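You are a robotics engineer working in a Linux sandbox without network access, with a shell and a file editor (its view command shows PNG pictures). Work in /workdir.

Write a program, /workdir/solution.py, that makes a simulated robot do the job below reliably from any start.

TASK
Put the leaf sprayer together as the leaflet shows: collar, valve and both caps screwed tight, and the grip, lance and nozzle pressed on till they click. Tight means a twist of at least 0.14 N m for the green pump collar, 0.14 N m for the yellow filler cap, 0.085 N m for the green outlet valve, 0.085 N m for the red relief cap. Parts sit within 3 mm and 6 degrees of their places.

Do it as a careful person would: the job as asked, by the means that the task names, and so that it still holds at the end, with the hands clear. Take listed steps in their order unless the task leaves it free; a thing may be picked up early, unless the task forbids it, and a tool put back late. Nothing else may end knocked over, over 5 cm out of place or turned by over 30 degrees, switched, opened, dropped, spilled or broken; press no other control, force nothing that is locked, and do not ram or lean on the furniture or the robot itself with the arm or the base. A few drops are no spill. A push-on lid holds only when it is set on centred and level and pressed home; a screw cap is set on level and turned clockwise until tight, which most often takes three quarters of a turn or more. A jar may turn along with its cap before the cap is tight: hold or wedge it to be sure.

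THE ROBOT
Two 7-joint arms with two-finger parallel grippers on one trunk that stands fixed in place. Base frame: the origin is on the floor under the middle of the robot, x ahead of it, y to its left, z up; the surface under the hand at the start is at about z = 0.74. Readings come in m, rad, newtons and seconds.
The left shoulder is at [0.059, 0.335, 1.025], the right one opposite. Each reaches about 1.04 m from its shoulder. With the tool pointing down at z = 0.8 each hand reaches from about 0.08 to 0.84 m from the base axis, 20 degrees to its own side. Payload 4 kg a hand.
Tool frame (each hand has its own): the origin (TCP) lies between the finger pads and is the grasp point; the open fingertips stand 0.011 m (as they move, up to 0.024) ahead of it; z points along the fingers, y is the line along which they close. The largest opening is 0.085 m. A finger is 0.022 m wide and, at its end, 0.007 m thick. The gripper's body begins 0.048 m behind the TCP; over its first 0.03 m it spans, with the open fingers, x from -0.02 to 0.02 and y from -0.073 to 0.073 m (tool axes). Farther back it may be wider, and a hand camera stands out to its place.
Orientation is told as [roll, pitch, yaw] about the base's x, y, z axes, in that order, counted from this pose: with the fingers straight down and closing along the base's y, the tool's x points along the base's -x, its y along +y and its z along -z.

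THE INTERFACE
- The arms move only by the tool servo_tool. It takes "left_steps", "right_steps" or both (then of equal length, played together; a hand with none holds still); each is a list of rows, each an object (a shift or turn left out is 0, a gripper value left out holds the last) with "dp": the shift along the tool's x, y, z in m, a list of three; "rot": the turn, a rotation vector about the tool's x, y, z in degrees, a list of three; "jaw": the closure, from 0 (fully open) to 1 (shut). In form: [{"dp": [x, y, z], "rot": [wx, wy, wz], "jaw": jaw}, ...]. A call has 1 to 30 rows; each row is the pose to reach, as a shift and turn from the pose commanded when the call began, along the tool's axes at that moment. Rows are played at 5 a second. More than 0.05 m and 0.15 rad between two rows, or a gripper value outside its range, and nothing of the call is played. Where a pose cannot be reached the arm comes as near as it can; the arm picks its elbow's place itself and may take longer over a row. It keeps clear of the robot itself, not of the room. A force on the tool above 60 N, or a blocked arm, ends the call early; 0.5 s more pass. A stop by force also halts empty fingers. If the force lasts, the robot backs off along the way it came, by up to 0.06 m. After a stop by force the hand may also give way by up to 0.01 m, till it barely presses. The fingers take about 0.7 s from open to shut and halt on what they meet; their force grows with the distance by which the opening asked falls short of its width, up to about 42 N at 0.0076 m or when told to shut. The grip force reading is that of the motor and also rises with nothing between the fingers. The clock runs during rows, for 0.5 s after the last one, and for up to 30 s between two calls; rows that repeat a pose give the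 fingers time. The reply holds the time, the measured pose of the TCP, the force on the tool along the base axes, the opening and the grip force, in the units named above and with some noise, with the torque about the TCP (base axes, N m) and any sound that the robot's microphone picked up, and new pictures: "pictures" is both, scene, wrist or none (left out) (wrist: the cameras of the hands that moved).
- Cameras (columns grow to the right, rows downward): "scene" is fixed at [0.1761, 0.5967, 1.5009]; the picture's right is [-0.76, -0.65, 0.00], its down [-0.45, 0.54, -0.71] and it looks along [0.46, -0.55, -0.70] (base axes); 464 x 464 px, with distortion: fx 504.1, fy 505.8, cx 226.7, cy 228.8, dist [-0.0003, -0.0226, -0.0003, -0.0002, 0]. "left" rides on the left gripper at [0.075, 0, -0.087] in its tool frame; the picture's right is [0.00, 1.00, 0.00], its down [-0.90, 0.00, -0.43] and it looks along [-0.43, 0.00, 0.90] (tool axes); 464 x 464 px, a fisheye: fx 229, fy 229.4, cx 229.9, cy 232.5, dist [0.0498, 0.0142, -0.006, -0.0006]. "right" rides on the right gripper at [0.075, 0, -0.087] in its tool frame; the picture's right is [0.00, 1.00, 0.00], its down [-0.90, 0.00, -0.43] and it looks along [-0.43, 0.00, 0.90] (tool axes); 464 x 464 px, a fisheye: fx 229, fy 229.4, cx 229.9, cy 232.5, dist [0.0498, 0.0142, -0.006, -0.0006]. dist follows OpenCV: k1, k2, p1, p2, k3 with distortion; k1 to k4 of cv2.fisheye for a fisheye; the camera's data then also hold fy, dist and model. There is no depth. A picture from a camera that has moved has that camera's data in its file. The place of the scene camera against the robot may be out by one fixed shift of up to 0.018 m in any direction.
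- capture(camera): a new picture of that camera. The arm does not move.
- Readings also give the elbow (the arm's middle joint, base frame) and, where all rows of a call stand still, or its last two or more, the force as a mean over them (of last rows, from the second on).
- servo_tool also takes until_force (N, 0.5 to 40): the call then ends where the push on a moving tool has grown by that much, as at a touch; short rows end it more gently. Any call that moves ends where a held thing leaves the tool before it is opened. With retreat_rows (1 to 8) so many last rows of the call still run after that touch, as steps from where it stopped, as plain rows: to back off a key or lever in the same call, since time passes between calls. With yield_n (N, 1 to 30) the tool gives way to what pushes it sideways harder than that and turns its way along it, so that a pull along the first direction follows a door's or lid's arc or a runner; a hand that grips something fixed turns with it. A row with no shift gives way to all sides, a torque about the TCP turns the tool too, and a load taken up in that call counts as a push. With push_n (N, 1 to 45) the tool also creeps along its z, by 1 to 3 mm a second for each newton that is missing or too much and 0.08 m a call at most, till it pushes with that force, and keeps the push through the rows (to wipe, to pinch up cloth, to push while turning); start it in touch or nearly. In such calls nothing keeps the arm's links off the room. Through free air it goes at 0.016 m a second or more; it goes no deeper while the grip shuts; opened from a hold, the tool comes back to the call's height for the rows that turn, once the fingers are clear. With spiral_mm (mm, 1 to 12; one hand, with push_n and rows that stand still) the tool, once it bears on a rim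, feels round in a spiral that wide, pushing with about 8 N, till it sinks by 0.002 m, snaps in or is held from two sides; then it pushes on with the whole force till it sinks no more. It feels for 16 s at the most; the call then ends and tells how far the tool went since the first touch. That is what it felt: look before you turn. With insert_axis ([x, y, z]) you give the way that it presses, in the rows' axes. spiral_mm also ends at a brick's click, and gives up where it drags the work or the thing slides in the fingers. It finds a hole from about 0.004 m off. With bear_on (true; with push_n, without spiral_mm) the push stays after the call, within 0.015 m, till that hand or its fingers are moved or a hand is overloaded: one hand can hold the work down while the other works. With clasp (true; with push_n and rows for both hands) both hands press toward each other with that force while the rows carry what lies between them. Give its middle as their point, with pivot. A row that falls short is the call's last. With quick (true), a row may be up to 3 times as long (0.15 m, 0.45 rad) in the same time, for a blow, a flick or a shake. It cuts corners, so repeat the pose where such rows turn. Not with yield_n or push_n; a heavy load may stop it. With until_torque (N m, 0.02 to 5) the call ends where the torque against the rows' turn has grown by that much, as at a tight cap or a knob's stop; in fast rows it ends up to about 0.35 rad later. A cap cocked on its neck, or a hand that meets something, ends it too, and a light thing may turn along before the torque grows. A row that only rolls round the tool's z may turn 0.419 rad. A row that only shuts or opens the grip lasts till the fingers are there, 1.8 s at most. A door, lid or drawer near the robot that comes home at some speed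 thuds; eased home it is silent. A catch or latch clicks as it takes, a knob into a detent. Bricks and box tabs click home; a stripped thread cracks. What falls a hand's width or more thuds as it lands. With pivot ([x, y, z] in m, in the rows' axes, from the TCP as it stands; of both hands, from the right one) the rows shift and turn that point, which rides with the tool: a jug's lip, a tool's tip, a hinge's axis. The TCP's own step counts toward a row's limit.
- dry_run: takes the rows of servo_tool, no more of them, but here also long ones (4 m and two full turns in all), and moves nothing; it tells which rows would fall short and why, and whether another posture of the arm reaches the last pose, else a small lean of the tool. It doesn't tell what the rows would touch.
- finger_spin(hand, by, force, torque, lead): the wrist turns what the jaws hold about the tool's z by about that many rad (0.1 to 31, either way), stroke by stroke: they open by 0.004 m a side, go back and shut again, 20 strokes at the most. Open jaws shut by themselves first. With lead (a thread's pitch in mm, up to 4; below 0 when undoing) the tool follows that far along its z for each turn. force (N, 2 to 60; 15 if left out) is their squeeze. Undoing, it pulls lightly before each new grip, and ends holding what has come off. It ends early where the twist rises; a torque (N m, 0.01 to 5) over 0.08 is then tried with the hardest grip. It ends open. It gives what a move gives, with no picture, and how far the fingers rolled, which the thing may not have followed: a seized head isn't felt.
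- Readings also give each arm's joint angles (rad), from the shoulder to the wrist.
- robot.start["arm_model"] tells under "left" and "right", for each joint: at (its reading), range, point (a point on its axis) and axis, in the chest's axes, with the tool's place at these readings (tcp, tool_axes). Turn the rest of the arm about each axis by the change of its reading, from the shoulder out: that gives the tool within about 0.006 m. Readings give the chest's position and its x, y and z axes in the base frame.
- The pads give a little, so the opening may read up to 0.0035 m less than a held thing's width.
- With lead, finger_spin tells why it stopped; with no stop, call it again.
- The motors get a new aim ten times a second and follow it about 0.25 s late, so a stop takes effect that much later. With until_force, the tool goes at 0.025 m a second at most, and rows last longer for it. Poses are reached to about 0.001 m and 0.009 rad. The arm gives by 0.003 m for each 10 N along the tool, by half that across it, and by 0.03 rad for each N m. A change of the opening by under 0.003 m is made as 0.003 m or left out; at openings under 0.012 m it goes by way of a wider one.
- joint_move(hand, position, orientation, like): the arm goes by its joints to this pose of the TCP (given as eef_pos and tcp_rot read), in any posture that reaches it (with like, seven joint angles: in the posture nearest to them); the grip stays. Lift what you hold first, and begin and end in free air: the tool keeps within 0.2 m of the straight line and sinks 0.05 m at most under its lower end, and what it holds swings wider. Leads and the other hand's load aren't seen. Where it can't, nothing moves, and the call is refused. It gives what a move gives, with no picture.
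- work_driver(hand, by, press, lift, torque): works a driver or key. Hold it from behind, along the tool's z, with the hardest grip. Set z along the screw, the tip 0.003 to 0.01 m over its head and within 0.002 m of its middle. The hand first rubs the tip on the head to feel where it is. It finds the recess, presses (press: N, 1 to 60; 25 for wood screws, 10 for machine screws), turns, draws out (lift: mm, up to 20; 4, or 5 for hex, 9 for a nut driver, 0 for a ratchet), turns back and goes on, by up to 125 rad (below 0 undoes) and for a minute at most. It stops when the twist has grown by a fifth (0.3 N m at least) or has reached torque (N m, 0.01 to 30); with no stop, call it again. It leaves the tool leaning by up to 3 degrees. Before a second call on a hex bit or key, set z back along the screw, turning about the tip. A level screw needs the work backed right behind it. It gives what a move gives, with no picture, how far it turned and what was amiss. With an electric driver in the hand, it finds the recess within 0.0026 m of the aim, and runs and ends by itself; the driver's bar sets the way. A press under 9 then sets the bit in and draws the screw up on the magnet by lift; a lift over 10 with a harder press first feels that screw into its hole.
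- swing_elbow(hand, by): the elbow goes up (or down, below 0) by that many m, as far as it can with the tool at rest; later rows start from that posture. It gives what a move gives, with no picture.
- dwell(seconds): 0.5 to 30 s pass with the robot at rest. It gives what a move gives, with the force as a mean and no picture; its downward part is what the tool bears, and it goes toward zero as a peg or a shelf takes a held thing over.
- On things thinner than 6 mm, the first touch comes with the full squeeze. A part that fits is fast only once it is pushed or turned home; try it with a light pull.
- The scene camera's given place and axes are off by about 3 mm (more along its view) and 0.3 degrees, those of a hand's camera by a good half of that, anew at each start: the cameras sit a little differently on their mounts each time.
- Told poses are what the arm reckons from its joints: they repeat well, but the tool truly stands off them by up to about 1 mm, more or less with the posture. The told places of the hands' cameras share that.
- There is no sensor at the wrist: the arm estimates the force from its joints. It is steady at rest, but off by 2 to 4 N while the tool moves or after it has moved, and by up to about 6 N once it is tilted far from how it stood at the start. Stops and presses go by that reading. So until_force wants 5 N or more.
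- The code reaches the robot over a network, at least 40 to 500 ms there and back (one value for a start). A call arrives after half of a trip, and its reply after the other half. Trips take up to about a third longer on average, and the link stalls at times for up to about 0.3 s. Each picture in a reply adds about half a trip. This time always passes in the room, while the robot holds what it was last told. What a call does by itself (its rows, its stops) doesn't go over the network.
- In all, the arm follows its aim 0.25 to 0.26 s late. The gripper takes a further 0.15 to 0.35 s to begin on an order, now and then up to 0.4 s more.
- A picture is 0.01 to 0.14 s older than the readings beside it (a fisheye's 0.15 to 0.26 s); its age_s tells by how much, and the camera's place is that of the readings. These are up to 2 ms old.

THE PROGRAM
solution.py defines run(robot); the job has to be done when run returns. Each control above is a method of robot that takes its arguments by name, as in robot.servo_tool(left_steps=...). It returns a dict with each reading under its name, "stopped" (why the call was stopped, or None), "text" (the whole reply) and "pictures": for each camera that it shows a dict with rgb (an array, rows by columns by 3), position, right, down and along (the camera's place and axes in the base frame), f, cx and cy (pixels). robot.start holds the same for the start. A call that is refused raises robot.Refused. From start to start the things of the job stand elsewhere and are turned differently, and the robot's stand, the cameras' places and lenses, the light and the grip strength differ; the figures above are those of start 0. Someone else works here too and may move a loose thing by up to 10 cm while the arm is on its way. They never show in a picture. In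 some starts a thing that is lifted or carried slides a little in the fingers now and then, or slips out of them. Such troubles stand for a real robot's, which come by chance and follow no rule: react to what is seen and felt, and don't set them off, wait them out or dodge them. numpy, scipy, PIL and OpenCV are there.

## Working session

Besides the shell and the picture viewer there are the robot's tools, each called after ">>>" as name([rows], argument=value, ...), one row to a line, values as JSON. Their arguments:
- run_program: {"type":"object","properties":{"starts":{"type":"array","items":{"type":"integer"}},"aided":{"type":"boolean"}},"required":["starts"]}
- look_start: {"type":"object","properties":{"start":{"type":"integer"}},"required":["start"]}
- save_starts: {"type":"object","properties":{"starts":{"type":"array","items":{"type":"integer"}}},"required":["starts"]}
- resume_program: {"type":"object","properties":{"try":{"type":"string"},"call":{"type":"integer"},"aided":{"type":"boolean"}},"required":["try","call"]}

Start 0 reads:
time: 0.0
left_eef_pos: [0.4753, 0.2631, 1.0617]
left_tcp_rot: [0.002, 0.0, 0.004]
left_wrist_force: [0.0, 0.0, 0.0]
left_ft_torque: [0.0, 0.0, 0.0]
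left_grip_width: 0.0852
left_grasp_force: 0.0
left_joint angles: [-0.215, 0.312, -0.517, 1.478, 0.157, 1.391, 2.829]
left_elbow: [0.1821, 0.363, 1.4261]
right_eef_pos: [0.4967, -0.2226, 1.0343]
right_tcp_rot: [0.002, 0.0, 0.0]
right_wrist_force: [0.0, 0.0, 0.0]
right_ft_torque: [0.0, 0.0, 0.0]
right_grip_width: 0.0852
right_grasp_force: 0.1
right_joint angles: [-0.407, 0.564, -1.091, 1.442, 0.499, 1.433, 2.454]
right_elbow: [0.259, -0.425, 1.383]
chest position: [-0.0001, 0.0001, 1.0248]
chest axes: [[1.0, 0.0004, 0.0], [-0.0004, 1.0, 0.0], [0.0, 0.0, 1.0]]
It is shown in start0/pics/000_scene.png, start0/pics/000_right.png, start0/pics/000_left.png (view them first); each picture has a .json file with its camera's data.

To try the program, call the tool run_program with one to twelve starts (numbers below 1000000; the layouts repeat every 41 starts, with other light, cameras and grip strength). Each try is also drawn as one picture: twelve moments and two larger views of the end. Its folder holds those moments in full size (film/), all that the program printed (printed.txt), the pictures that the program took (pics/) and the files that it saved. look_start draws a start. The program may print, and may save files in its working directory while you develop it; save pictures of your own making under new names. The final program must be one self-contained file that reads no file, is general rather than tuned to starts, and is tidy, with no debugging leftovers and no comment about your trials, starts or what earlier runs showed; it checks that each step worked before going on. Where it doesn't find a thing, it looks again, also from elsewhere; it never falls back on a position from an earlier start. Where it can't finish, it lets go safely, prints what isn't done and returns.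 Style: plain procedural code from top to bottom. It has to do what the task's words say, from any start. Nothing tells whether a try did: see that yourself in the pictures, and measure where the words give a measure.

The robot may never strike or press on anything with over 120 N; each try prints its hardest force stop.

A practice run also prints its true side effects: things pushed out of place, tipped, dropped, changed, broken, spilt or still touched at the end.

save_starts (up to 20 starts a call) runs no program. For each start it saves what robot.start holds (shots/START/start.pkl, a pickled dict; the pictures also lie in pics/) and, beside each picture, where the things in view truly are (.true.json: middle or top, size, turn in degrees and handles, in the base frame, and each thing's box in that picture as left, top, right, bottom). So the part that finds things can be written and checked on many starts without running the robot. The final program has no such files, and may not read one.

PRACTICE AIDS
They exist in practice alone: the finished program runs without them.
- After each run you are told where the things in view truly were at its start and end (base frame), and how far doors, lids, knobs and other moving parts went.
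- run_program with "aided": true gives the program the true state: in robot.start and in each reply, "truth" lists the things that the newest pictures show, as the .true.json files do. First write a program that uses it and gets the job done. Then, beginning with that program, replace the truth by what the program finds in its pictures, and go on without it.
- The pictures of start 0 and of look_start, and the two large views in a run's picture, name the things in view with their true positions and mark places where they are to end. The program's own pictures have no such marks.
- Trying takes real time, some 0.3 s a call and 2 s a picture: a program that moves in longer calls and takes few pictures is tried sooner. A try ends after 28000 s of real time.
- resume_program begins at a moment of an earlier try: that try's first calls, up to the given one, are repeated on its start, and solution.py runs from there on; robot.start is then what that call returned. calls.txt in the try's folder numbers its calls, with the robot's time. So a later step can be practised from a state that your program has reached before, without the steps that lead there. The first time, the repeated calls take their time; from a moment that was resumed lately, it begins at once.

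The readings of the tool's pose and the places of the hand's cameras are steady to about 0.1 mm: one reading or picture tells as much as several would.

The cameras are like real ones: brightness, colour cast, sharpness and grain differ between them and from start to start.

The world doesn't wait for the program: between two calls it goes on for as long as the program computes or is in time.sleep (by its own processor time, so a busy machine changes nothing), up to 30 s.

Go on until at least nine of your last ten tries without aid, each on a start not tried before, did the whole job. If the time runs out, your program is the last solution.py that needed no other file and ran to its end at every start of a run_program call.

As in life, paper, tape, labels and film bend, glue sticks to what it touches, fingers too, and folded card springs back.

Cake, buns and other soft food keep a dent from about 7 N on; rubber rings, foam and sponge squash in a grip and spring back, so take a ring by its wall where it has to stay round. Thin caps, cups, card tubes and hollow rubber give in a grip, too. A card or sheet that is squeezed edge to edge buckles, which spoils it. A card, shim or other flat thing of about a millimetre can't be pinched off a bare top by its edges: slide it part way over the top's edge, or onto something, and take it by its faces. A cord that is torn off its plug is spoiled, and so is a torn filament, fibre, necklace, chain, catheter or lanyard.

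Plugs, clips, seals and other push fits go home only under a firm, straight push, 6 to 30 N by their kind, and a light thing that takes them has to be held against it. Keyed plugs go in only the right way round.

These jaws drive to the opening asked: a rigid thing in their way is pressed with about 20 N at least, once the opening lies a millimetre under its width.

```bash
cd /workdir && ls -laR . | head -60 && cat start0/pics/*.json && nproc && free -g && python3 -V
```

```text
.:
total 16
drwxr-xr-x  4 agent agent 4096 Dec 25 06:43 .
drwxr-xr-x 22 root  root  4096 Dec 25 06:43 ..
drwxr-xr-x  2 agent agent 4096 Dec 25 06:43 pics
drwxr-xr-x  3 agent agent 4096 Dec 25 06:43 start0

./pics:
total 8
drwxr-xr-x 2 agent agent 4096 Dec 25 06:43 .
drwxr-xr-x 4 agent agent 4096 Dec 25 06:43 ..

./start0:
total 12
drwxr-xr-x 3 agent agent 4096 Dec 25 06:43 .
drwxr-xr-x 4 agent agent 4096 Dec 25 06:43 ..
drwxr-xr-x 2 agent agent 4096 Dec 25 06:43 pics

./start0/pics:
total 936
drwxr-xr-x 2 agent agent   4096 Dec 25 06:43 .
drwxr-xr-x 3 agent agent   4096 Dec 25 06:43 ..
-rw-r--r-- 1 agent agent    268 Jan  1  1970 000_left.json
-rw-r--r-- 1 agent agent 282813 Jan  1  1970 000_left.png
-rw-r--r-- 1 agent agent    271 Jan  1  1970 000_right.json
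-rw-r--r-- 1 agent agent 282136 Jan  1  1970 000_right.png
-rw-r--r-- 1 agent agent    277 Jan  1  1970 000_scene.json
-rw-r--r-- 1 agent agent 366687 Jan  1  1970 000_scene.png
{"position": [0.4004, 0.263, 1.1478], "right": [-0.0026, 1.0, 0.0006], "down": [0.9023, 0.0021, 0.431], "along": [0.431, 0.0018, -0.9023], "f": 229.0, "cx": 229.9, "cy": 232.5, "fy": 229.4, "dist": [0.0498, 0.0142, -0.006, -0.0006], "model": "fisheye", "age_s": 0.252}{"position": [0.421, -0.2226, 1.1215], "right": [0.002, 1.0, 0.0007], "down": [0.9024, -0.0021, 0.4307], "along": [0.4307, -0.0003, -0.9024], "f": 229.0, "cx": 229.9, "cy": 232.5, "fy": 229.4, "dist": [0.0498, 0.0142, -0.006, -0.0006], "model": "fisheye", "age_s": 0.205}{"position": [0.1761, 0.5967, 1.5009], "right": [-0.764, -0.6452, 0.0], "down": [-0.4518, 0.535, -0.7139], "along": [0.4606, -0.5454, -0.7003], "f": 504.1, "cx": 226.7, "cy": 228.8, "fy": 505.8, "dist": [-0.0003, -0.0226, -0.0003, -0.0002, 0], "model": "radial", "age_s": 0.05}2
               total        used        free      shared  buff/cache   available
Mem:               3           0           3           0           0           3
Swap:              0           0           0
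Python 3.13.15
```

View /workdir/start0/pics/000_scene.png

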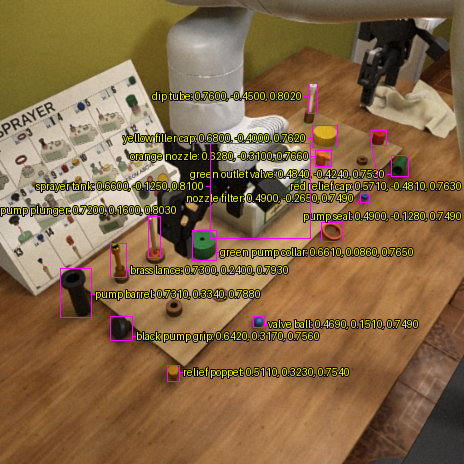

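View /workdir/start0/pics/000_right.png

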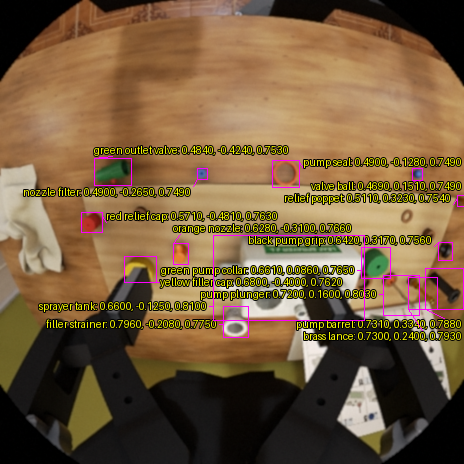

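View /workdir/start0/pics/000_left.png

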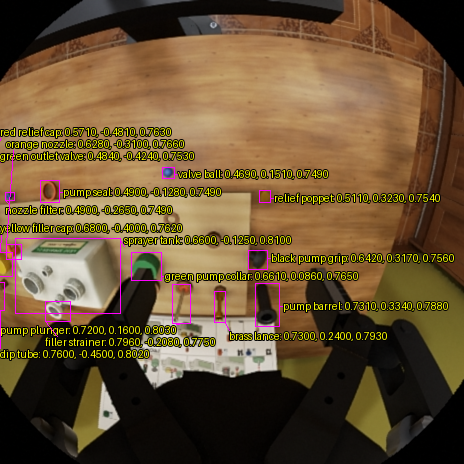

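>>> save_starts(starts=[0,1,2,3,4,5,6,7,8,9,10,11,12,13,14,15,16,17,18,19])

```text
shots/0: start.pkl, pics/000_scene.true.json, pics/000_right.true.json, pics/000_left.true.json
shots/1: start.pkl, pics/000_scene.true.json, pics/000_right.true.json, pics/000_left.true.json
shots/2: start.pkl, pics/000_scene.true.json, pics/000_right.true.json, pics/000_left.true.json
shots/3: start.pkl, pics/000_scene.true.json, pics/000_right.true.json, pics/000_left.true.json
shots/4: start.pkl, pics/000_scene.true.json, pics/000_right.true.json, pics/000_left.true.json
shots/5: start.pkl, pics/000_scene.true.json, pics/000_right.true.json, pics/000_left.true.json
shots/6: start.pkl, pics/000_scene.true.json, pics/000_right.true.json, pics/000_left.true.json
shots/7: start.pkl, pics/000_scene.true.json, pics/000_right.true.json, pics/000_left.true.json
shots/8: start.pkl, pics/000_scene.true.json, pics/000_right.true.json, pics/000_left.true.json
shots/9: start.pkl, pics/000_scene.true.json, pics/000_right.true.json, pics/000_left.true.json
shots/10: start.pkl, pics/000_scene.true.json, pics/000_right.true.json, pics/000_left.true.json
shots/11: start.pkl, pics/000_scene.true.json, pics/000_right.true.json, pics/000_left.true.json
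shots/12: start.pkl, pics/000_scene.true.json, pics/000_right.true.json, pics/000_left.true.json
shots/13: start.pkl, pics/000_scene.true.json, pics/000_right.true.json, pics/000_left.true.json
shots/14: start.pkl, pics/000_scene.true.json, pics/000_right.true.json, pics/000_left.true.json
shots/15: start.pkl, pics/000_scene.true.json, pics/000_right.true.json, pics/000_left.true.json
shots/16: start.pkl, pics/000_scene.true.json, pics/000_right.true.json, pics/000_left.true.json
shots/17: start.pkl, pics/000_scene.true.json, pics/000_right.true.json, pics/000_left.true.json
shots/18: start.pkl, pics/000_scene.true.json, pics/000_right.true.json, pics/000_left.true.json
shots/19: start.pkl, pics/000_scene.true.json, pics/000_right.true.json, pics/000_left.true.json
```

```bash
cd /workdir && ls -R shots/0 && cat shots/0/pics/000_scene.true.json && python3 -c "
import pickle
s=pickle.load(open('shots/0/start.pkl','rb'))
for k,v in s.items():
    if k=='pictures':
        for c,p in v.items(): print(c,{a:(b.shape if hasattr(b,'shape') else b) for a,b in p.items()})
    else: print(k,':',v)
"; pip list 2>/dev/null
```

```text
shots/0:
pics
start.pkl

shots/0/pics:
000_left.json
000_left.png
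000_left.true.json
000_right.json
000_right.png
000_right.true.json
000_scene.json
000_scene.png
000_scene.true.json
{"time_s": 0.0, "things": [{"name": "pump seal", "centre": [0.49, -0.128, 0.749], "size": [0.043, 0.043, 0.008], "yaw": 109.0, "tilt": 13, "foot_top_z": [0.739, 0.758], "box": [321, 222, 342, 241]}, {"name": "pump barrel", "centre": [0.731, 0.334, 0.788], "size": [0.042, 0.042, 0.096], "yaw": -91.0, "tilt": 0, "foot_top_z": [0.74, 0.836], "box": [60, 268, 91, 317]}, {"name": "valve ball", "centre": [0.469, 0.151, 0.749], "size": [0.019, 0.019, 0.019], "yaw": -95.0, "tilt": 0, "foot_top_z": [0.74, 0.759], "box": [253, 316, 264, 327]}, {"name": "pump plunger", "centre": [0.72, 0.16, 0.803], "size": [0.021, 0.021, 0.109], "yaw": -90.0, "tilt": 0, "foot_top_z": [0.749, 0.858], "box": [148, 216, 160, 257]}, {"name": "filler strainer", "centre": [0.796, -0.208, 0.775], "size": [0.05, 0.05, 0.052], "yaw": 156.0, "tilt": 0, "foot_top_z": [0.749, 0.801]}, {"name": "dip tube", "centre": [0.76, -0.45, 0.802], "size": [0.019, 0.019, 0.106], "yaw": -90.0, "tilt": 0, "foot_top_z": [0.749, 0.855], "box": [308, 83, 317, 113]}, {"name": "nozzle filter", "centre": [0.49, -0.265, 0.749], "size": [0.016, 0.016, 0.019], "yaw": 100.0, "tilt": 0, "foot_top_z": [0.74, 0.759], "box": [360, 193, 369, 202]}, {"name": "relief poppet", "centre": [0.511, 0.323, 0.754], "size": [0.019, 0.019, 0.028], "yaw": -24.0, "tilt": 0, "foot_top_z": [0.74, 0.768], "box": [167, 365, 179, 381]}, {"name": "green pump collar", "centre": [0.661, 0.086, 0.765], "size": [0.054, 0.054, 0.033], "yaw": 0.0, "tilt": 0, "foot_top_z": [0.749, 0.782], "box": [192, 230, 216, 260]}, {"name": "black pump grip", "centre": [0.642, 0.317, 0.756], "size": [0.04, 0.04, 0.029], "yaw": -136.0, "tilt": 55, "foot_top_z": [0.726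, 0.785], "box": [110, 316, 132, 340]}, {"name": "yellow filler cap", "centre": [0.68, -0.4, 0.762], "size": [0.059, 0.059, 0.027], "yaw": -90.0, "tilt": 0, "foot_top_z": [0.749, 0.776], "box": [312, 125, 337, 147]}, {"name": "green outlet valve", "centre": [0.484, -0.424, 0.753], "size": [0.03, 0.035, 0.059], "yaw": -3.0, "tilt": 94, "foot_top_z": [0.732, 0.774], "box": [391, 155, 408, 176]}, {"name": "brass lance", "centre": [0.73, 0.24, 0.793], "size": [0.018, 0.018, 0.089], "yaw": -90.0, "tilt": 0, "foot_top_z": [0.749, 0.838], "box": [110, 243, 126, 277]}, {"name": "orange nozzle", "centre": [0.628, -0.31, 0.766], "size": [0.024, 0.038, 0.034], "yaw": -90.0, "tilt": 0, "foot_top_z": [0.749, 0.783], "box": [315, 150, 331, 166]}, {"name": "red relief cap", "centre": [0.571, -0.481, 0.763], "size": [0.03, 0.03, 0.028], "yaw": -118.0, "tilt": 0, "foot_top_z": [0.749, 0.777], "box": [371, 130, 386, 145]}, {"name": "sprayer tank", "centre": [0.66, -0.125, 0.81], "size": [0.251, 0.12, 0.122], "yaw": -90.0, "tilt": 0, "foot_top_z": [0.749, 0.87], "box": [210, 143, 310, 238]}]}stopped : None
text : time: 0.0
left_eef_pos: [0.4753, 0.2631, 1.0617]
left_tcp_rot: [0.002, 0.0, 0.004]
left_wrist_force: [0.0, 0.0, 0.0]
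left_ft_torque: [0.0, 0.0, 0.0]
left_grip_width: 0.0852
left_grasp_force: 0.0
left_joint angles: [-0.215, 0.312, -0.517, 1.478, 0.157, 1.391, 2.829]
left_elbow: [0.1821, 0.363, 1.4261]
right_eef_pos: [0.4967, -0.2226, 1.0343]
right_tcp_rot: [0.002, 0.0, 0.0]
right_wrist_force: [0.0, 0.0, 0.0]
right_ft_torque: [0.0, 0.0, 0.0]
right_grip_width: 0.0852
right_grasp_force: 0.1
right_joint angles: [-0.407, 0.564, -1.091, 1.442, 0.499, 1.433, 2.454]
right_elbow: [0.259, -0.425, 1.383]
chest position: [-0.0001, 0.0001, 1.0248]
chest axes: [[1.0, 0.0004, 0.0], [-0.0004, 1.0, 0.0], [0.0, 0.0, 1.0]]
time : 0.0
left_eef_pos : [0.4753, 0.2631, 1.0617]
left_tcp_rot : [0.002, 0.0, 0.004]
left_wrist_force : [0.0, 0.0, 0.0]
left_ft_torque : [0.0, 0.0, 0.0]
left_grip_width : 0.0852
left_grasp_force : 0.0
left_joint angles : [-0.215, 0.312, -0.517, 1.478, 0.157, 1.391, 2.829]
left_elbow : [0.1821, 0.363, 1.4261]
right_eef_pos : [0.4967, -0.2226, 1.0343]
right_tcp_rot : [0.002, 0.0, 0.0]
right_wrist_force : [0.0, 0.0, 0.0]
right_ft_torque : [0.0, 0.0, 0.0]
right_grip_width : 0.0852
right_grasp_force : 0.1
right_joint angles : [-0.407, 0.564, -1.091, 1.442, 0.499, 1.433, 2.454]
right_elbow : [0.259, -0.425, 1.383]
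chest position : [-0.0001, 0.0001, 1.0248]
chest axes : [[1.0, 0.0004, 0.0], [-0.0004, 1.0, 0.0], [0.0, 0.0, 1.0]]
scene {'position': (3,), 'right': (3,), 'down': (3,), 'along': (3,), 'f': 504.1, 'cx': 226.7, 'cy': 228.8, 'fy': 505.8, 'dist': (5,), 'model': 'radial', 'age_s': 0.05, 'rgb': (464, 464, 3)}
right {'position': (3,), 'right': (3,), 'down': (3,), 'along': (3,), 'f': 229.0, 'cx': 229.9, 'cy': 232.5, 'fy': 229.4, 'dist': (4,), 'model': 'fisheye', 'age_s': 0.205, 'rgb': (464, 464, 3)}
left {'position': (3,), 'right': (3,), 'down': (3,), 'along': (3,), 'f': 229.0, 'cx': 229.9, 'cy': 232.5, 'fy': 229.4, 'dist': (4,), 'model': 'fisheye', 'age_s': 0.252, 'rgb': (464, 464, 3)}
arm_model : {'left': {'at': [-0.21537, 0.31241, -0.51732, 1.47812, 0.15621, 1.39138, 2.82918], 'range': [[-3.05433, 3.05433], [-2.19911, 2.19911], [-3.05433, 3.05433], [0.03491, 2.53073], [-3.05433, 3.05433], [-2.04204, 2.04204], [-3.05433, 3.05433]], 'point': [[0.06, 0.33, -0.1284], [0.0589, 0.3352, 0.0], [0.1207, 0.3553, 0.2002], [0.1821, 0.3631, 0.4014], [0.3757, 0.2947, 0.3652], [0.475, 0.2629, 0.3464], [0.4751, 0.2629, 0.1789]], 'axis': [[0.0, 0.0, -1.0], [-0.2138, 0.9769, 0.0], [0.3002, 0.0657, 0.9516], [0.2739, 0.9497, -0.152], [0.9376, -0.2989, -0.1779], [0.3039, 0.9527, 0.0011], [0.0008, 0.0009, -1.0]], 'slides': [False, False, False, False, False, False, False], 'tcp': [0.4752, 0.263, 0.0369], 'tool_axes': [[-1.0, -0.0036, -0.0008], [-0.0036, 1.0, 0.0009], [0.0008, 0.0009, -1.0]]}, 'right': {'at': [-0.40666, 0.56392, -1.09048, 1.44164, 0.49864, 1.43309, 2.45463], 'range': [[-3.05433, 3.05433], [-2.19911, 2.19911], [-3.05433, 3.05433], [0.03491, 2.53073], [-3.05433, 3.05433], [-2.04204, 2.04204], [-3.05433, 3.05433]], 'point': [[0.06, -0.33, -0.1284], [0.0579, -0.3349, 0.0], [0.1586, -0.3853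, 0.1778], [0.2587, -0.4251, 0.3587], [0.4153, -0.2898, 0.3333], [0.4964, -0.2232, 0.3189], [0.4964, -0.2229, 0.1514]], 'axis': [[0.0, 0.0, 1.0], [0.3955, 0.9185, 0.0], [-0.4909, 0.2114, -0.8452], [-0.5057, 0.7209, 0.4739], [-0.7668, -0.6274, 0.1361], [-0.6332, 0.774, 0.0002], [-0.0008, -0.0009, 1.0]], 'slides': [False, False, False, False, False, False, False], 'tcp': [0.4965, -0.2228, 0.0094], 'tool_axes': [[-1.0, 0.0012, -0.0008], [0.0012, 1.0, 0.0009], [0.0008, 0.0009, -1.0]]}}
```

```bash
cd /workdir && mkdir -p dev && cat > dev/up.py <<'E'
import sys,cv2
src,dst=sys.argv[1],sys.argv[2]
im=cv2.imread(src)
if len(sys.argv)>3:
    x0,y0,x1,y1=map(int,sys.argv[3:7]); im=im[y0:y1,x0:x1]
s=1100/max(im.shape[:2])
cv2.imwrite(dst,cv2.resize(im,None,fx=s,fy=s,interpolation=cv2.INTER_CUBIC))
E
python3 dev/up.py shots/0/pics/000_scene.png dev/a.png; python3 dev/up.py shots/0/pics/000_right.png dev/b.png; python3 - <<'E'
import json
for s in range(20):
    d={}
    for c in ['scene','left','right']:
        for t in json.load(open(f'/workdir/shots/{s}/pics/000_{c}.true.json'))['things']: d[t['name']]=t
    print('---',s,len(d))
    if s<4:
      for n in sorted(d):
        t=d[n]; print(f"{n:22s}",t['centre'],t['size'],t['yaw'],t['tilt'],t['foot_top_z'],{k:v for k,v in t.items() if k not in('name','centre','size','yaw','tilt','foot_top_z','box')})
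E
```

```text
--- 0 16
black pump grip        [0.642, 0.317, 0.756] [0.04, 0.04, 0.029] -136.0 55 [0.726, 0.785] {}
brass lance            [0.73, 0.24, 0.793] [0.018, 0.018, 0.089] -90.0 0 [0.749, 0.838] {}
dip tube               [0.76, -0.45, 0.802] [0.019, 0.019, 0.106] -90.0 0 [0.749, 0.855] {}
filler strainer        [0.796, -0.208, 0.775] [0.05, 0.05, 0.052] 156.0 0 [0.749, 0.801] {}
green outlet valve     [0.484, -0.424, 0.753] [0.03, 0.035, 0.059] -3.0 94 [0.732, 0.774] {}
green pump collar      [0.661, 0.086, 0.765] [0.054, 0.054, 0.033] 0.0 0 [0.749, 0.782] {}
nozzle filter          [0.49, -0.265, 0.749] [0.016, 0.016, 0.019] 100.0 0 [0.74, 0.759] {}
orange nozzle          [0.628, -0.31, 0.766] [0.024, 0.038, 0.034] -90.0 0 [0.749, 0.783] {}
pump barrel            [0.731, 0.334, 0.788] [0.042, 0.042, 0.096] -91.0 0 [0.74, 0.836] {}
pump plunger           [0.72, 0.16, 0.803] [0.021, 0.021, 0.109] -90.0 0 [0.749, 0.858] {}
pump seal              [0.49, -0.128, 0.749] [0.043, 0.043, 0.008] 109.0 13 [0.739, 0.758] {}
red relief cap         [0.571, -0.481, 0.763] [0.03, 0.03, 0.028] -118.0 0 [0.749, 0.777] {}
relief poppet          [0.511, 0.323, 0.754] [0.019, 0.019, 0.028] -24.0 0 [0.74, 0.768] {}
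sprayer tank           [0.66, -0.125, 0.81] [0.251, 0.12, 0.122] -90.0 0 [0.749, 0.87] {}
valve ball             [0.469, 0.151, 0.749] [0.019, 0.019, 0.019] -95.0 0 [0.74, 0.759] {}
yellow filler cap      [0.68, -0.4, 0.762] [0.059, 0.059, 0.027] -90.0 0 [0.749, 0.776] {}
--- 1 16
brass lance            [0.68, 0.29, 0.793] [0.018, 0.018, 0.089] -90.0 0 [0.749, 0.838] {}
dip tube               [0.71, -0.4, 0.802] [0.019, 0.019, 0.106] -90.0 0 [0.749, 0.855] {}
filler strainer        [0.854, -0.116, 0.766] [0.05, 0.05, 0.052] -158.0 0 [0.74, 0.792] {}
green outlet valve     [0.51, -0.206, 0.762] [0.03, 0.035, 0.059] -13.0 95 [0.738, 0.786] {}
green pump collar      [0.609, 0.222, 0.765] [0.054, 0.054, 0.033] -143.0 0 [0.749, 0.782] {}
nozzle filter          [0.492, -0.298, 0.758] [0.016, 0.016, 0.019] 61.0 0 [0.749, 0.768] {}
orange nozzle          [0.626, -0.307, 0.759] [0.024, 0.038, 0.034] 171.0 90 [0.743, 0.776] {}
pump barrel            [0.738, 0.15, 0.797] [0.042, 0.042, 0.096] -102.0 0 [0.749, 0.845] {}
pump plunger           [0.67, 0.21, 0.803] [0.021, 0.021, 0.109] -90.0 0 [0.749, 0.858] {}
pump seal              [0.457, 0.084, 0.752] [0.043, 0.043, 0.008] -143.0 24 [0.736, 0.768] {}
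red relief cap         [0.426, -0.4, 0.754] [0.03, 0.03, 0.028] 96.0 90 [0.736, 0.773] {}
relief poppet          [0.496, 0.218, 0.763] [0.019, 0.019, 0.028] -113.0 0 [0.749, 0.777] {}
sprayer board          [0.61, -0.05, 0.759] [0.8, 0.3, 0.039] -90.0 0 [0.74, 0.779] {}
sprayer tank           [0.61, -0.075, 0.81] [0.251, 0.12, 0.122] -90.0 0 [0.749, 0.87] {}
valve ball             [0.439, 0.203, 0.749] [0.019, 0.019, 0.019] -43.0 0 [0.74, 0.759] {}
yellow filler cap      [0.63, -0.385, 0.762] [0.059, 0.059, 0.027] 139.0 0 [0.749, 0.776] {}
--- 2 16
black pump grip        [0.668, 0.185, 0.763] [0.04, 0.04, 0.029] 6.0 0 [0.749, 0.778] {}
brass lance            [0.73, 0.39, 0.793] [0.018, 0.018, 0.089] -90.0 0 [0.749, 0.838] {}
dip tube               [0.76, -0.3, 0.802] [0.019, 0.019, 0.106] -90.0 0 [0.749, 0.855] {}
filler strainer        [0.805, 0.005, 0.775] [0.05, 0.05, 0.052] -177.0 0 [0.749, 0.801] {}
green outlet valve     [0.489, -0.176, 0.757] [0.03, 0.035, 0.059] -148.0 106 [0.729, 0.785] {}
green pump collar      [0.63, 0.279, 0.765] [0.054, 0.054, 0.033] 20.0 0 [0.749, 0.782] {}
nozzle filter          [0.439, -0.08, 0.749] [0.016, 0.016, 0.019] -57.0 0 [0.74, 0.759] {}
orange nozzle          [0.644, -0.16, 0.759] [0.024, 0.038, 0.034] 155.0 90 [0.743, 0.776] {}
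pump barrel            [0.667, 0.485, 0.788] [0.042, 0.042, 0.096] 115.0 0 [0.74, 0.836] {}
pump plunger           [0.72, 0.31, 0.803] [0.021, 0.021, 0.109] -90.0 0 [0.749, 0.858] {}
pump seal              [0.443, 0.003, 0.744] [0.043, 0.043, 0.008] 103.0 0 [0.74, 0.748] {}
red relief cap         [0.513, -0.28, 0.763] [0.03, 0.03, 0.028] -96.0 0 [0.749, 0.777] {}
relief poppet          [0.515, 0.42, 0.763] [0.019, 0.019, 0.028] 23.0 0 [0.749, 0.777] {}
sprayer tank           [0.66, 0.025, 0.81] [0.251, 0.12, 0.122] -90.0 0 [0.749, 0.87] {}
valve ball             [0.467, 0.293, 0.749] [0.019, 0.019, 0.019] -147.0 0 [0.74, 0.759] {}
yellow filler cap      [0.683, -0.337, 0.762] [0.059, 0.059, 0.027] -58.0 0 [0.749, 0.776] {}
--- 3 16
black pump grip        [0.784, 0.122, 0.763] [0.04, 0.04, 0.029] -146.0 0 [0.749, 0.778] {}
brass lance            [0.73, 0.34, 0.793] [0.018, 0.018, 0.089] -90.0 0 [0.749, 0.838] {}
dip tube               [0.76, -0.35, 0.802] [0.019, 0.019, 0.106] -90.0 0 [0.749, 0.855] {}
filler strainer        [0.771, -0.01, 0.775] [0.05, 0.05, 0.052] 162.0 0 [0.749, 0.801] {}
green outlet valve     [0.484, -0.268, 0.753] [0.03, 0.035, 0.059] 153.0 94 [0.732, 0.774] {}
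green pump collar      [0.634, 0.152, 0.765] [0.054, 0.054, 0.033] 154.0 0 [0.749, 0.782] {}
nozzle filter          [0.489, -0.355, 0.749] [0.016, 0.016, 0.019] -90.0 0 [0.74, 0.759] {}
orange nozzle          [0.605, -0.327, 0.759] [0.024, 0.038, 0.034] 155.0 90 [0.743, 0.776] {}
pump barrel            [0.781, 0.391, 0.797] [0.042, 0.042, 0.096] 12.0 0 [0.749, 0.845] {}
pump plunger           [0.72, 0.26, 0.803] [0.021, 0.021, 0.109] -90.0 0 [0.749, 0.858] {}
pump seal              [0.499, 0.139, 0.75] [0.043, 0.043, 0.008] 147.0 17 [0.737, 0.762] {}
red relief cap         [0.57, -0.414, 0.754] [0.03, 0.03, 0.028] 104.0 0 [0.74, 0.768] {}
relief poppet          [0.553, 0.394, 0.763] [0.019, 0.019, 0.028] -17.0 0 [0.749, 0.777] {}
sprayer tank           [0.66, -0.025, 0.81] [0.251, 0.12, 0.122] -90.0 0 [0.749, 0.87] {}
valve ball             [0.527, 0.33, 0.758] [0.019, 0.019, 0.019] -6.0 0 [0.749, 0.768] {}
yellow filler cap      [0.663, -0.409, 0.761] [0.059, 0.059, 0.027] -1.0 15 [0.74, 0.781] {}
--- 4 16
--- 5 16
--- 6 16
--- 7 16
--- 8 16
--- 9 16
--- 10 16
--- 11 16
--- 12 16
--- 13 16
--- 14 16
--- 15 16
--- 16 16
--- 17 16
--- 18 16
--- 19 16
```

View /workdir/dev/a.png

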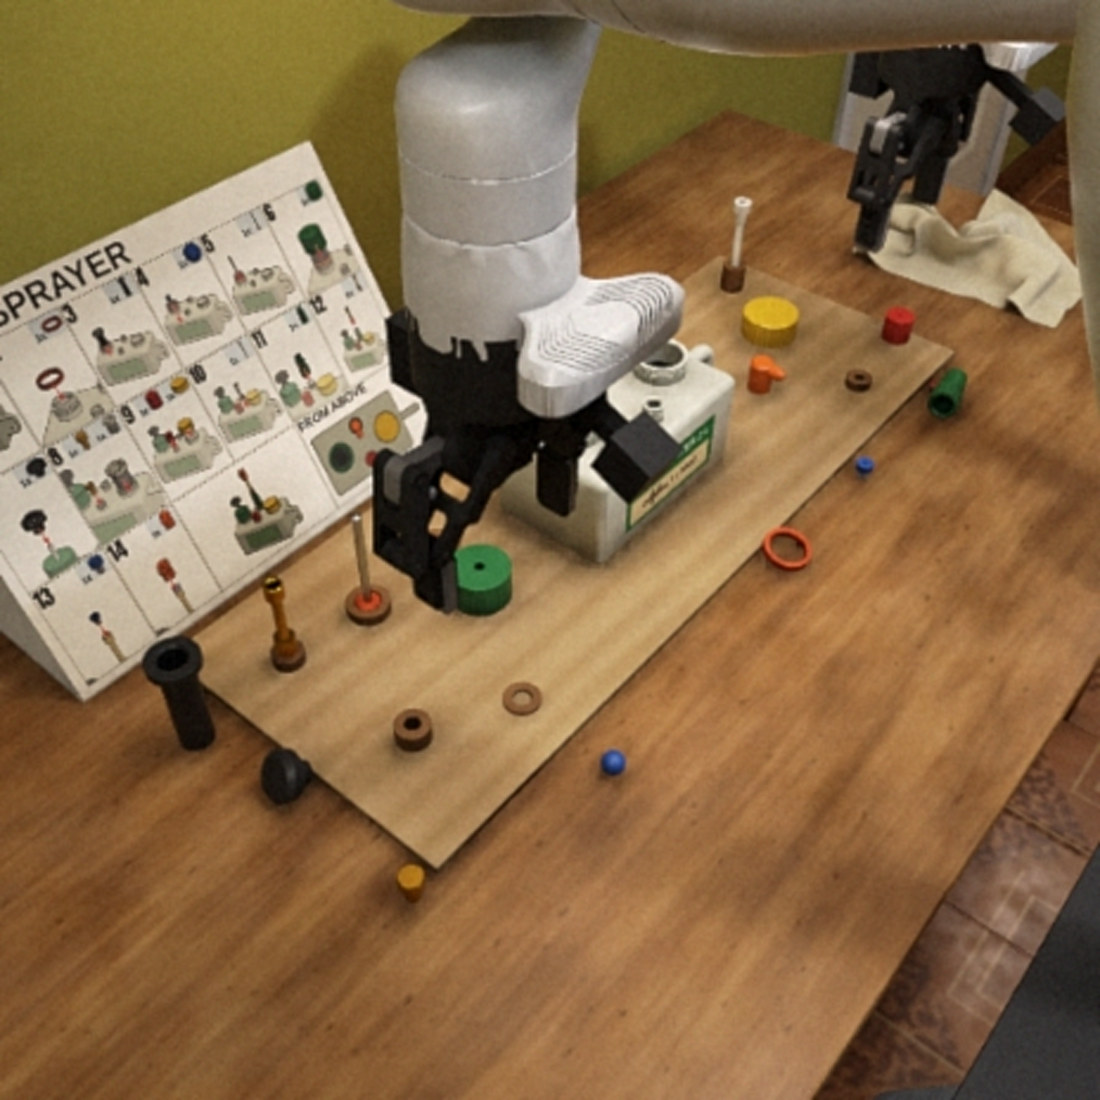

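View /workdir/dev/b.png

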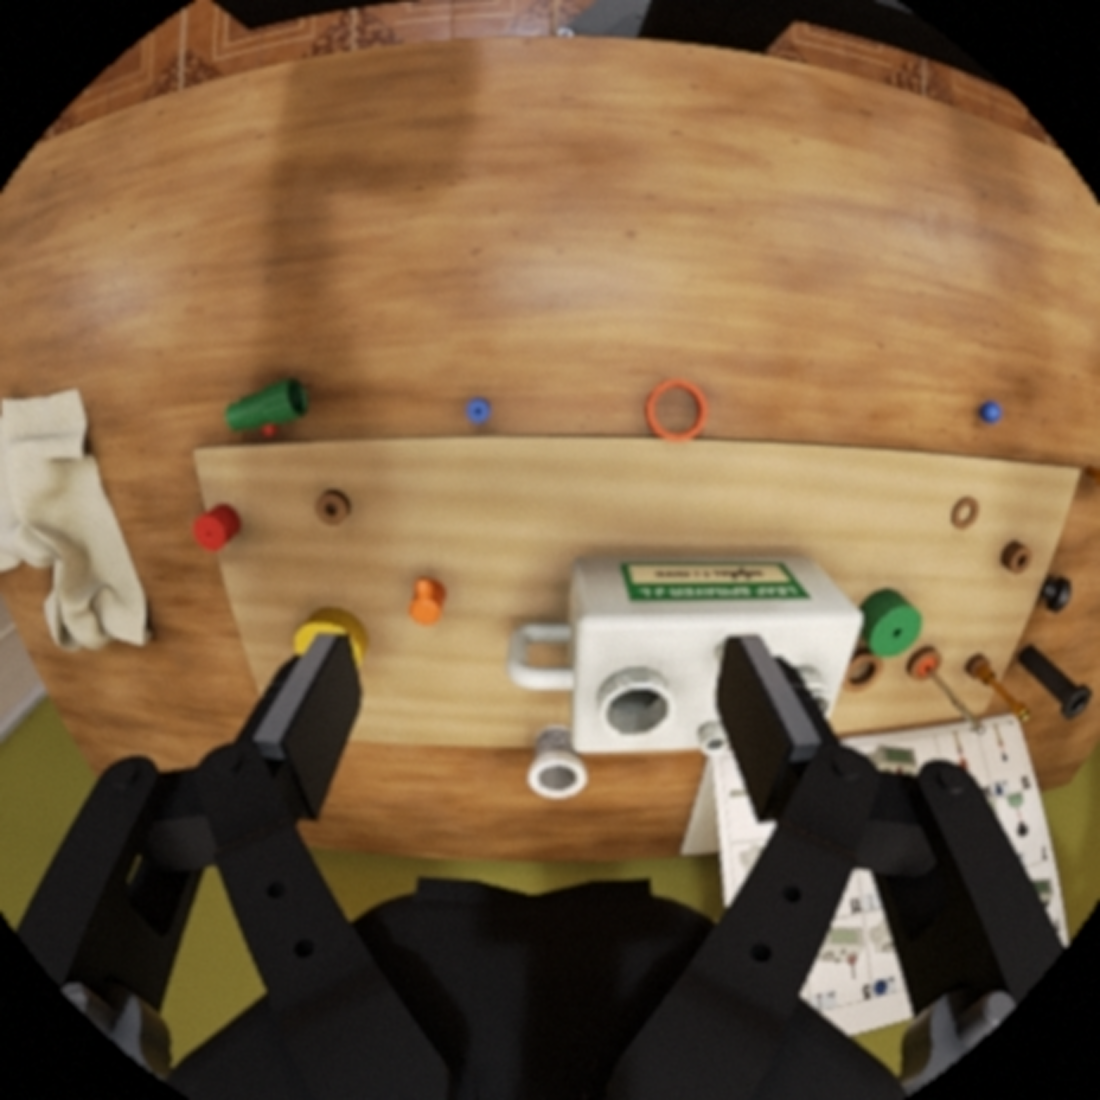

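>>> save_starts(starts=[20,21,22,23,24,25,26,27,28,29,30,31,32,33,34,35,36,37,38,39])

```text
shots/20: start.pkl, pics/000_scene.true.json, pics/000_right.true.json, pics/000_left.true.json
shots/21: start.pkl, pics/000_scene.true.json, pics/000_right.true.json, pics/000_left.true.json
shots/22: start.pkl, pics/000_scene.true.json, pics/000_right.true.json, pics/000_left.true.json
shots/23: start.pkl, pics/000_scene.true.json, pics/000_right.true.json, pics/000_left.true.json
shots/24: start.pkl, pics/000_scene.true.json, pics/000_right.true.json, pics/000_left.true.json
shots/25: start.pkl, pics/000_scene.true.json, pics/000_right.true.json, pics/000_left.true.json
shots/26: start.pkl, pics/000_scene.true.json, pics/000_right.true.json, pics/000_left.true.json
shots/27: start.pkl, pics/000_scene.true.json, pics/000_right.true.json, pics/000_left.true.json
shots/28: start.pkl, pics/000_scene.true.json, pics/000_right.true.json, pics/000_left.true.json
shots/29: start.pkl, pics/000_scene.true.json, pics/000_right.true.json, pics/000_left.true.json
shots/30: start.pkl, pics/000_scene.true.json, pics/000_right.true.json, pics/000_left.true.json
shots/31: start.pkl, pics/000_scene.true.json, pics/000_right.true.json, pics/000_left.true.json
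shots/32: start.pkl, pics/000_scene.true.json, pics/000_right.true.json, pics/000_left.true.json
shots/33: start.pkl, pics/000_scene.true.json, pics/000_right.true.json, pics/000_left.true.json
shots/34: start.pkl, pics/000_scene.true.json, pics/000_right.true.json, pics/000_left.true.json
shots/35: start.pkl, pics/000_scene.true.json, pics/000_right.true.json, pics/000_left.true.json
shots/36: start.pkl, pics/000_scene.true.json, pics/000_right.true.json, pics/000_left.true.json
shots/37: start.pkl, pics/000_scene.true.json, pics/000_right.true.json, pics/000_left.true.json
shots/38: start.pkl, pics/000_scene.true.json, pics/000_right.true.json, pics/000_left.true.json
shots/39: start.pkl, pics/000_scene.true.json, pics/000_right.true.json, pics/000_left.true.json
```

>>> save_starts(starts=[40,41,42,82])

```text
shots/40: start.pkl, pics/000_scene.true.json, pics/000_right.true.json, pics/000_left.true.json
shots/41: start.pkl, pics/000_scene.true.json, pics/000_right.true.json, pics/000_left.true.json
shots/42: start.pkl, pics/000_scene.true.json, pics/000_right.true.json, pics/000_left.true.json
shots/82: start.pkl, pics/000_scene.true.json, pics/000_right.true.json, pics/000_left.true.json
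```

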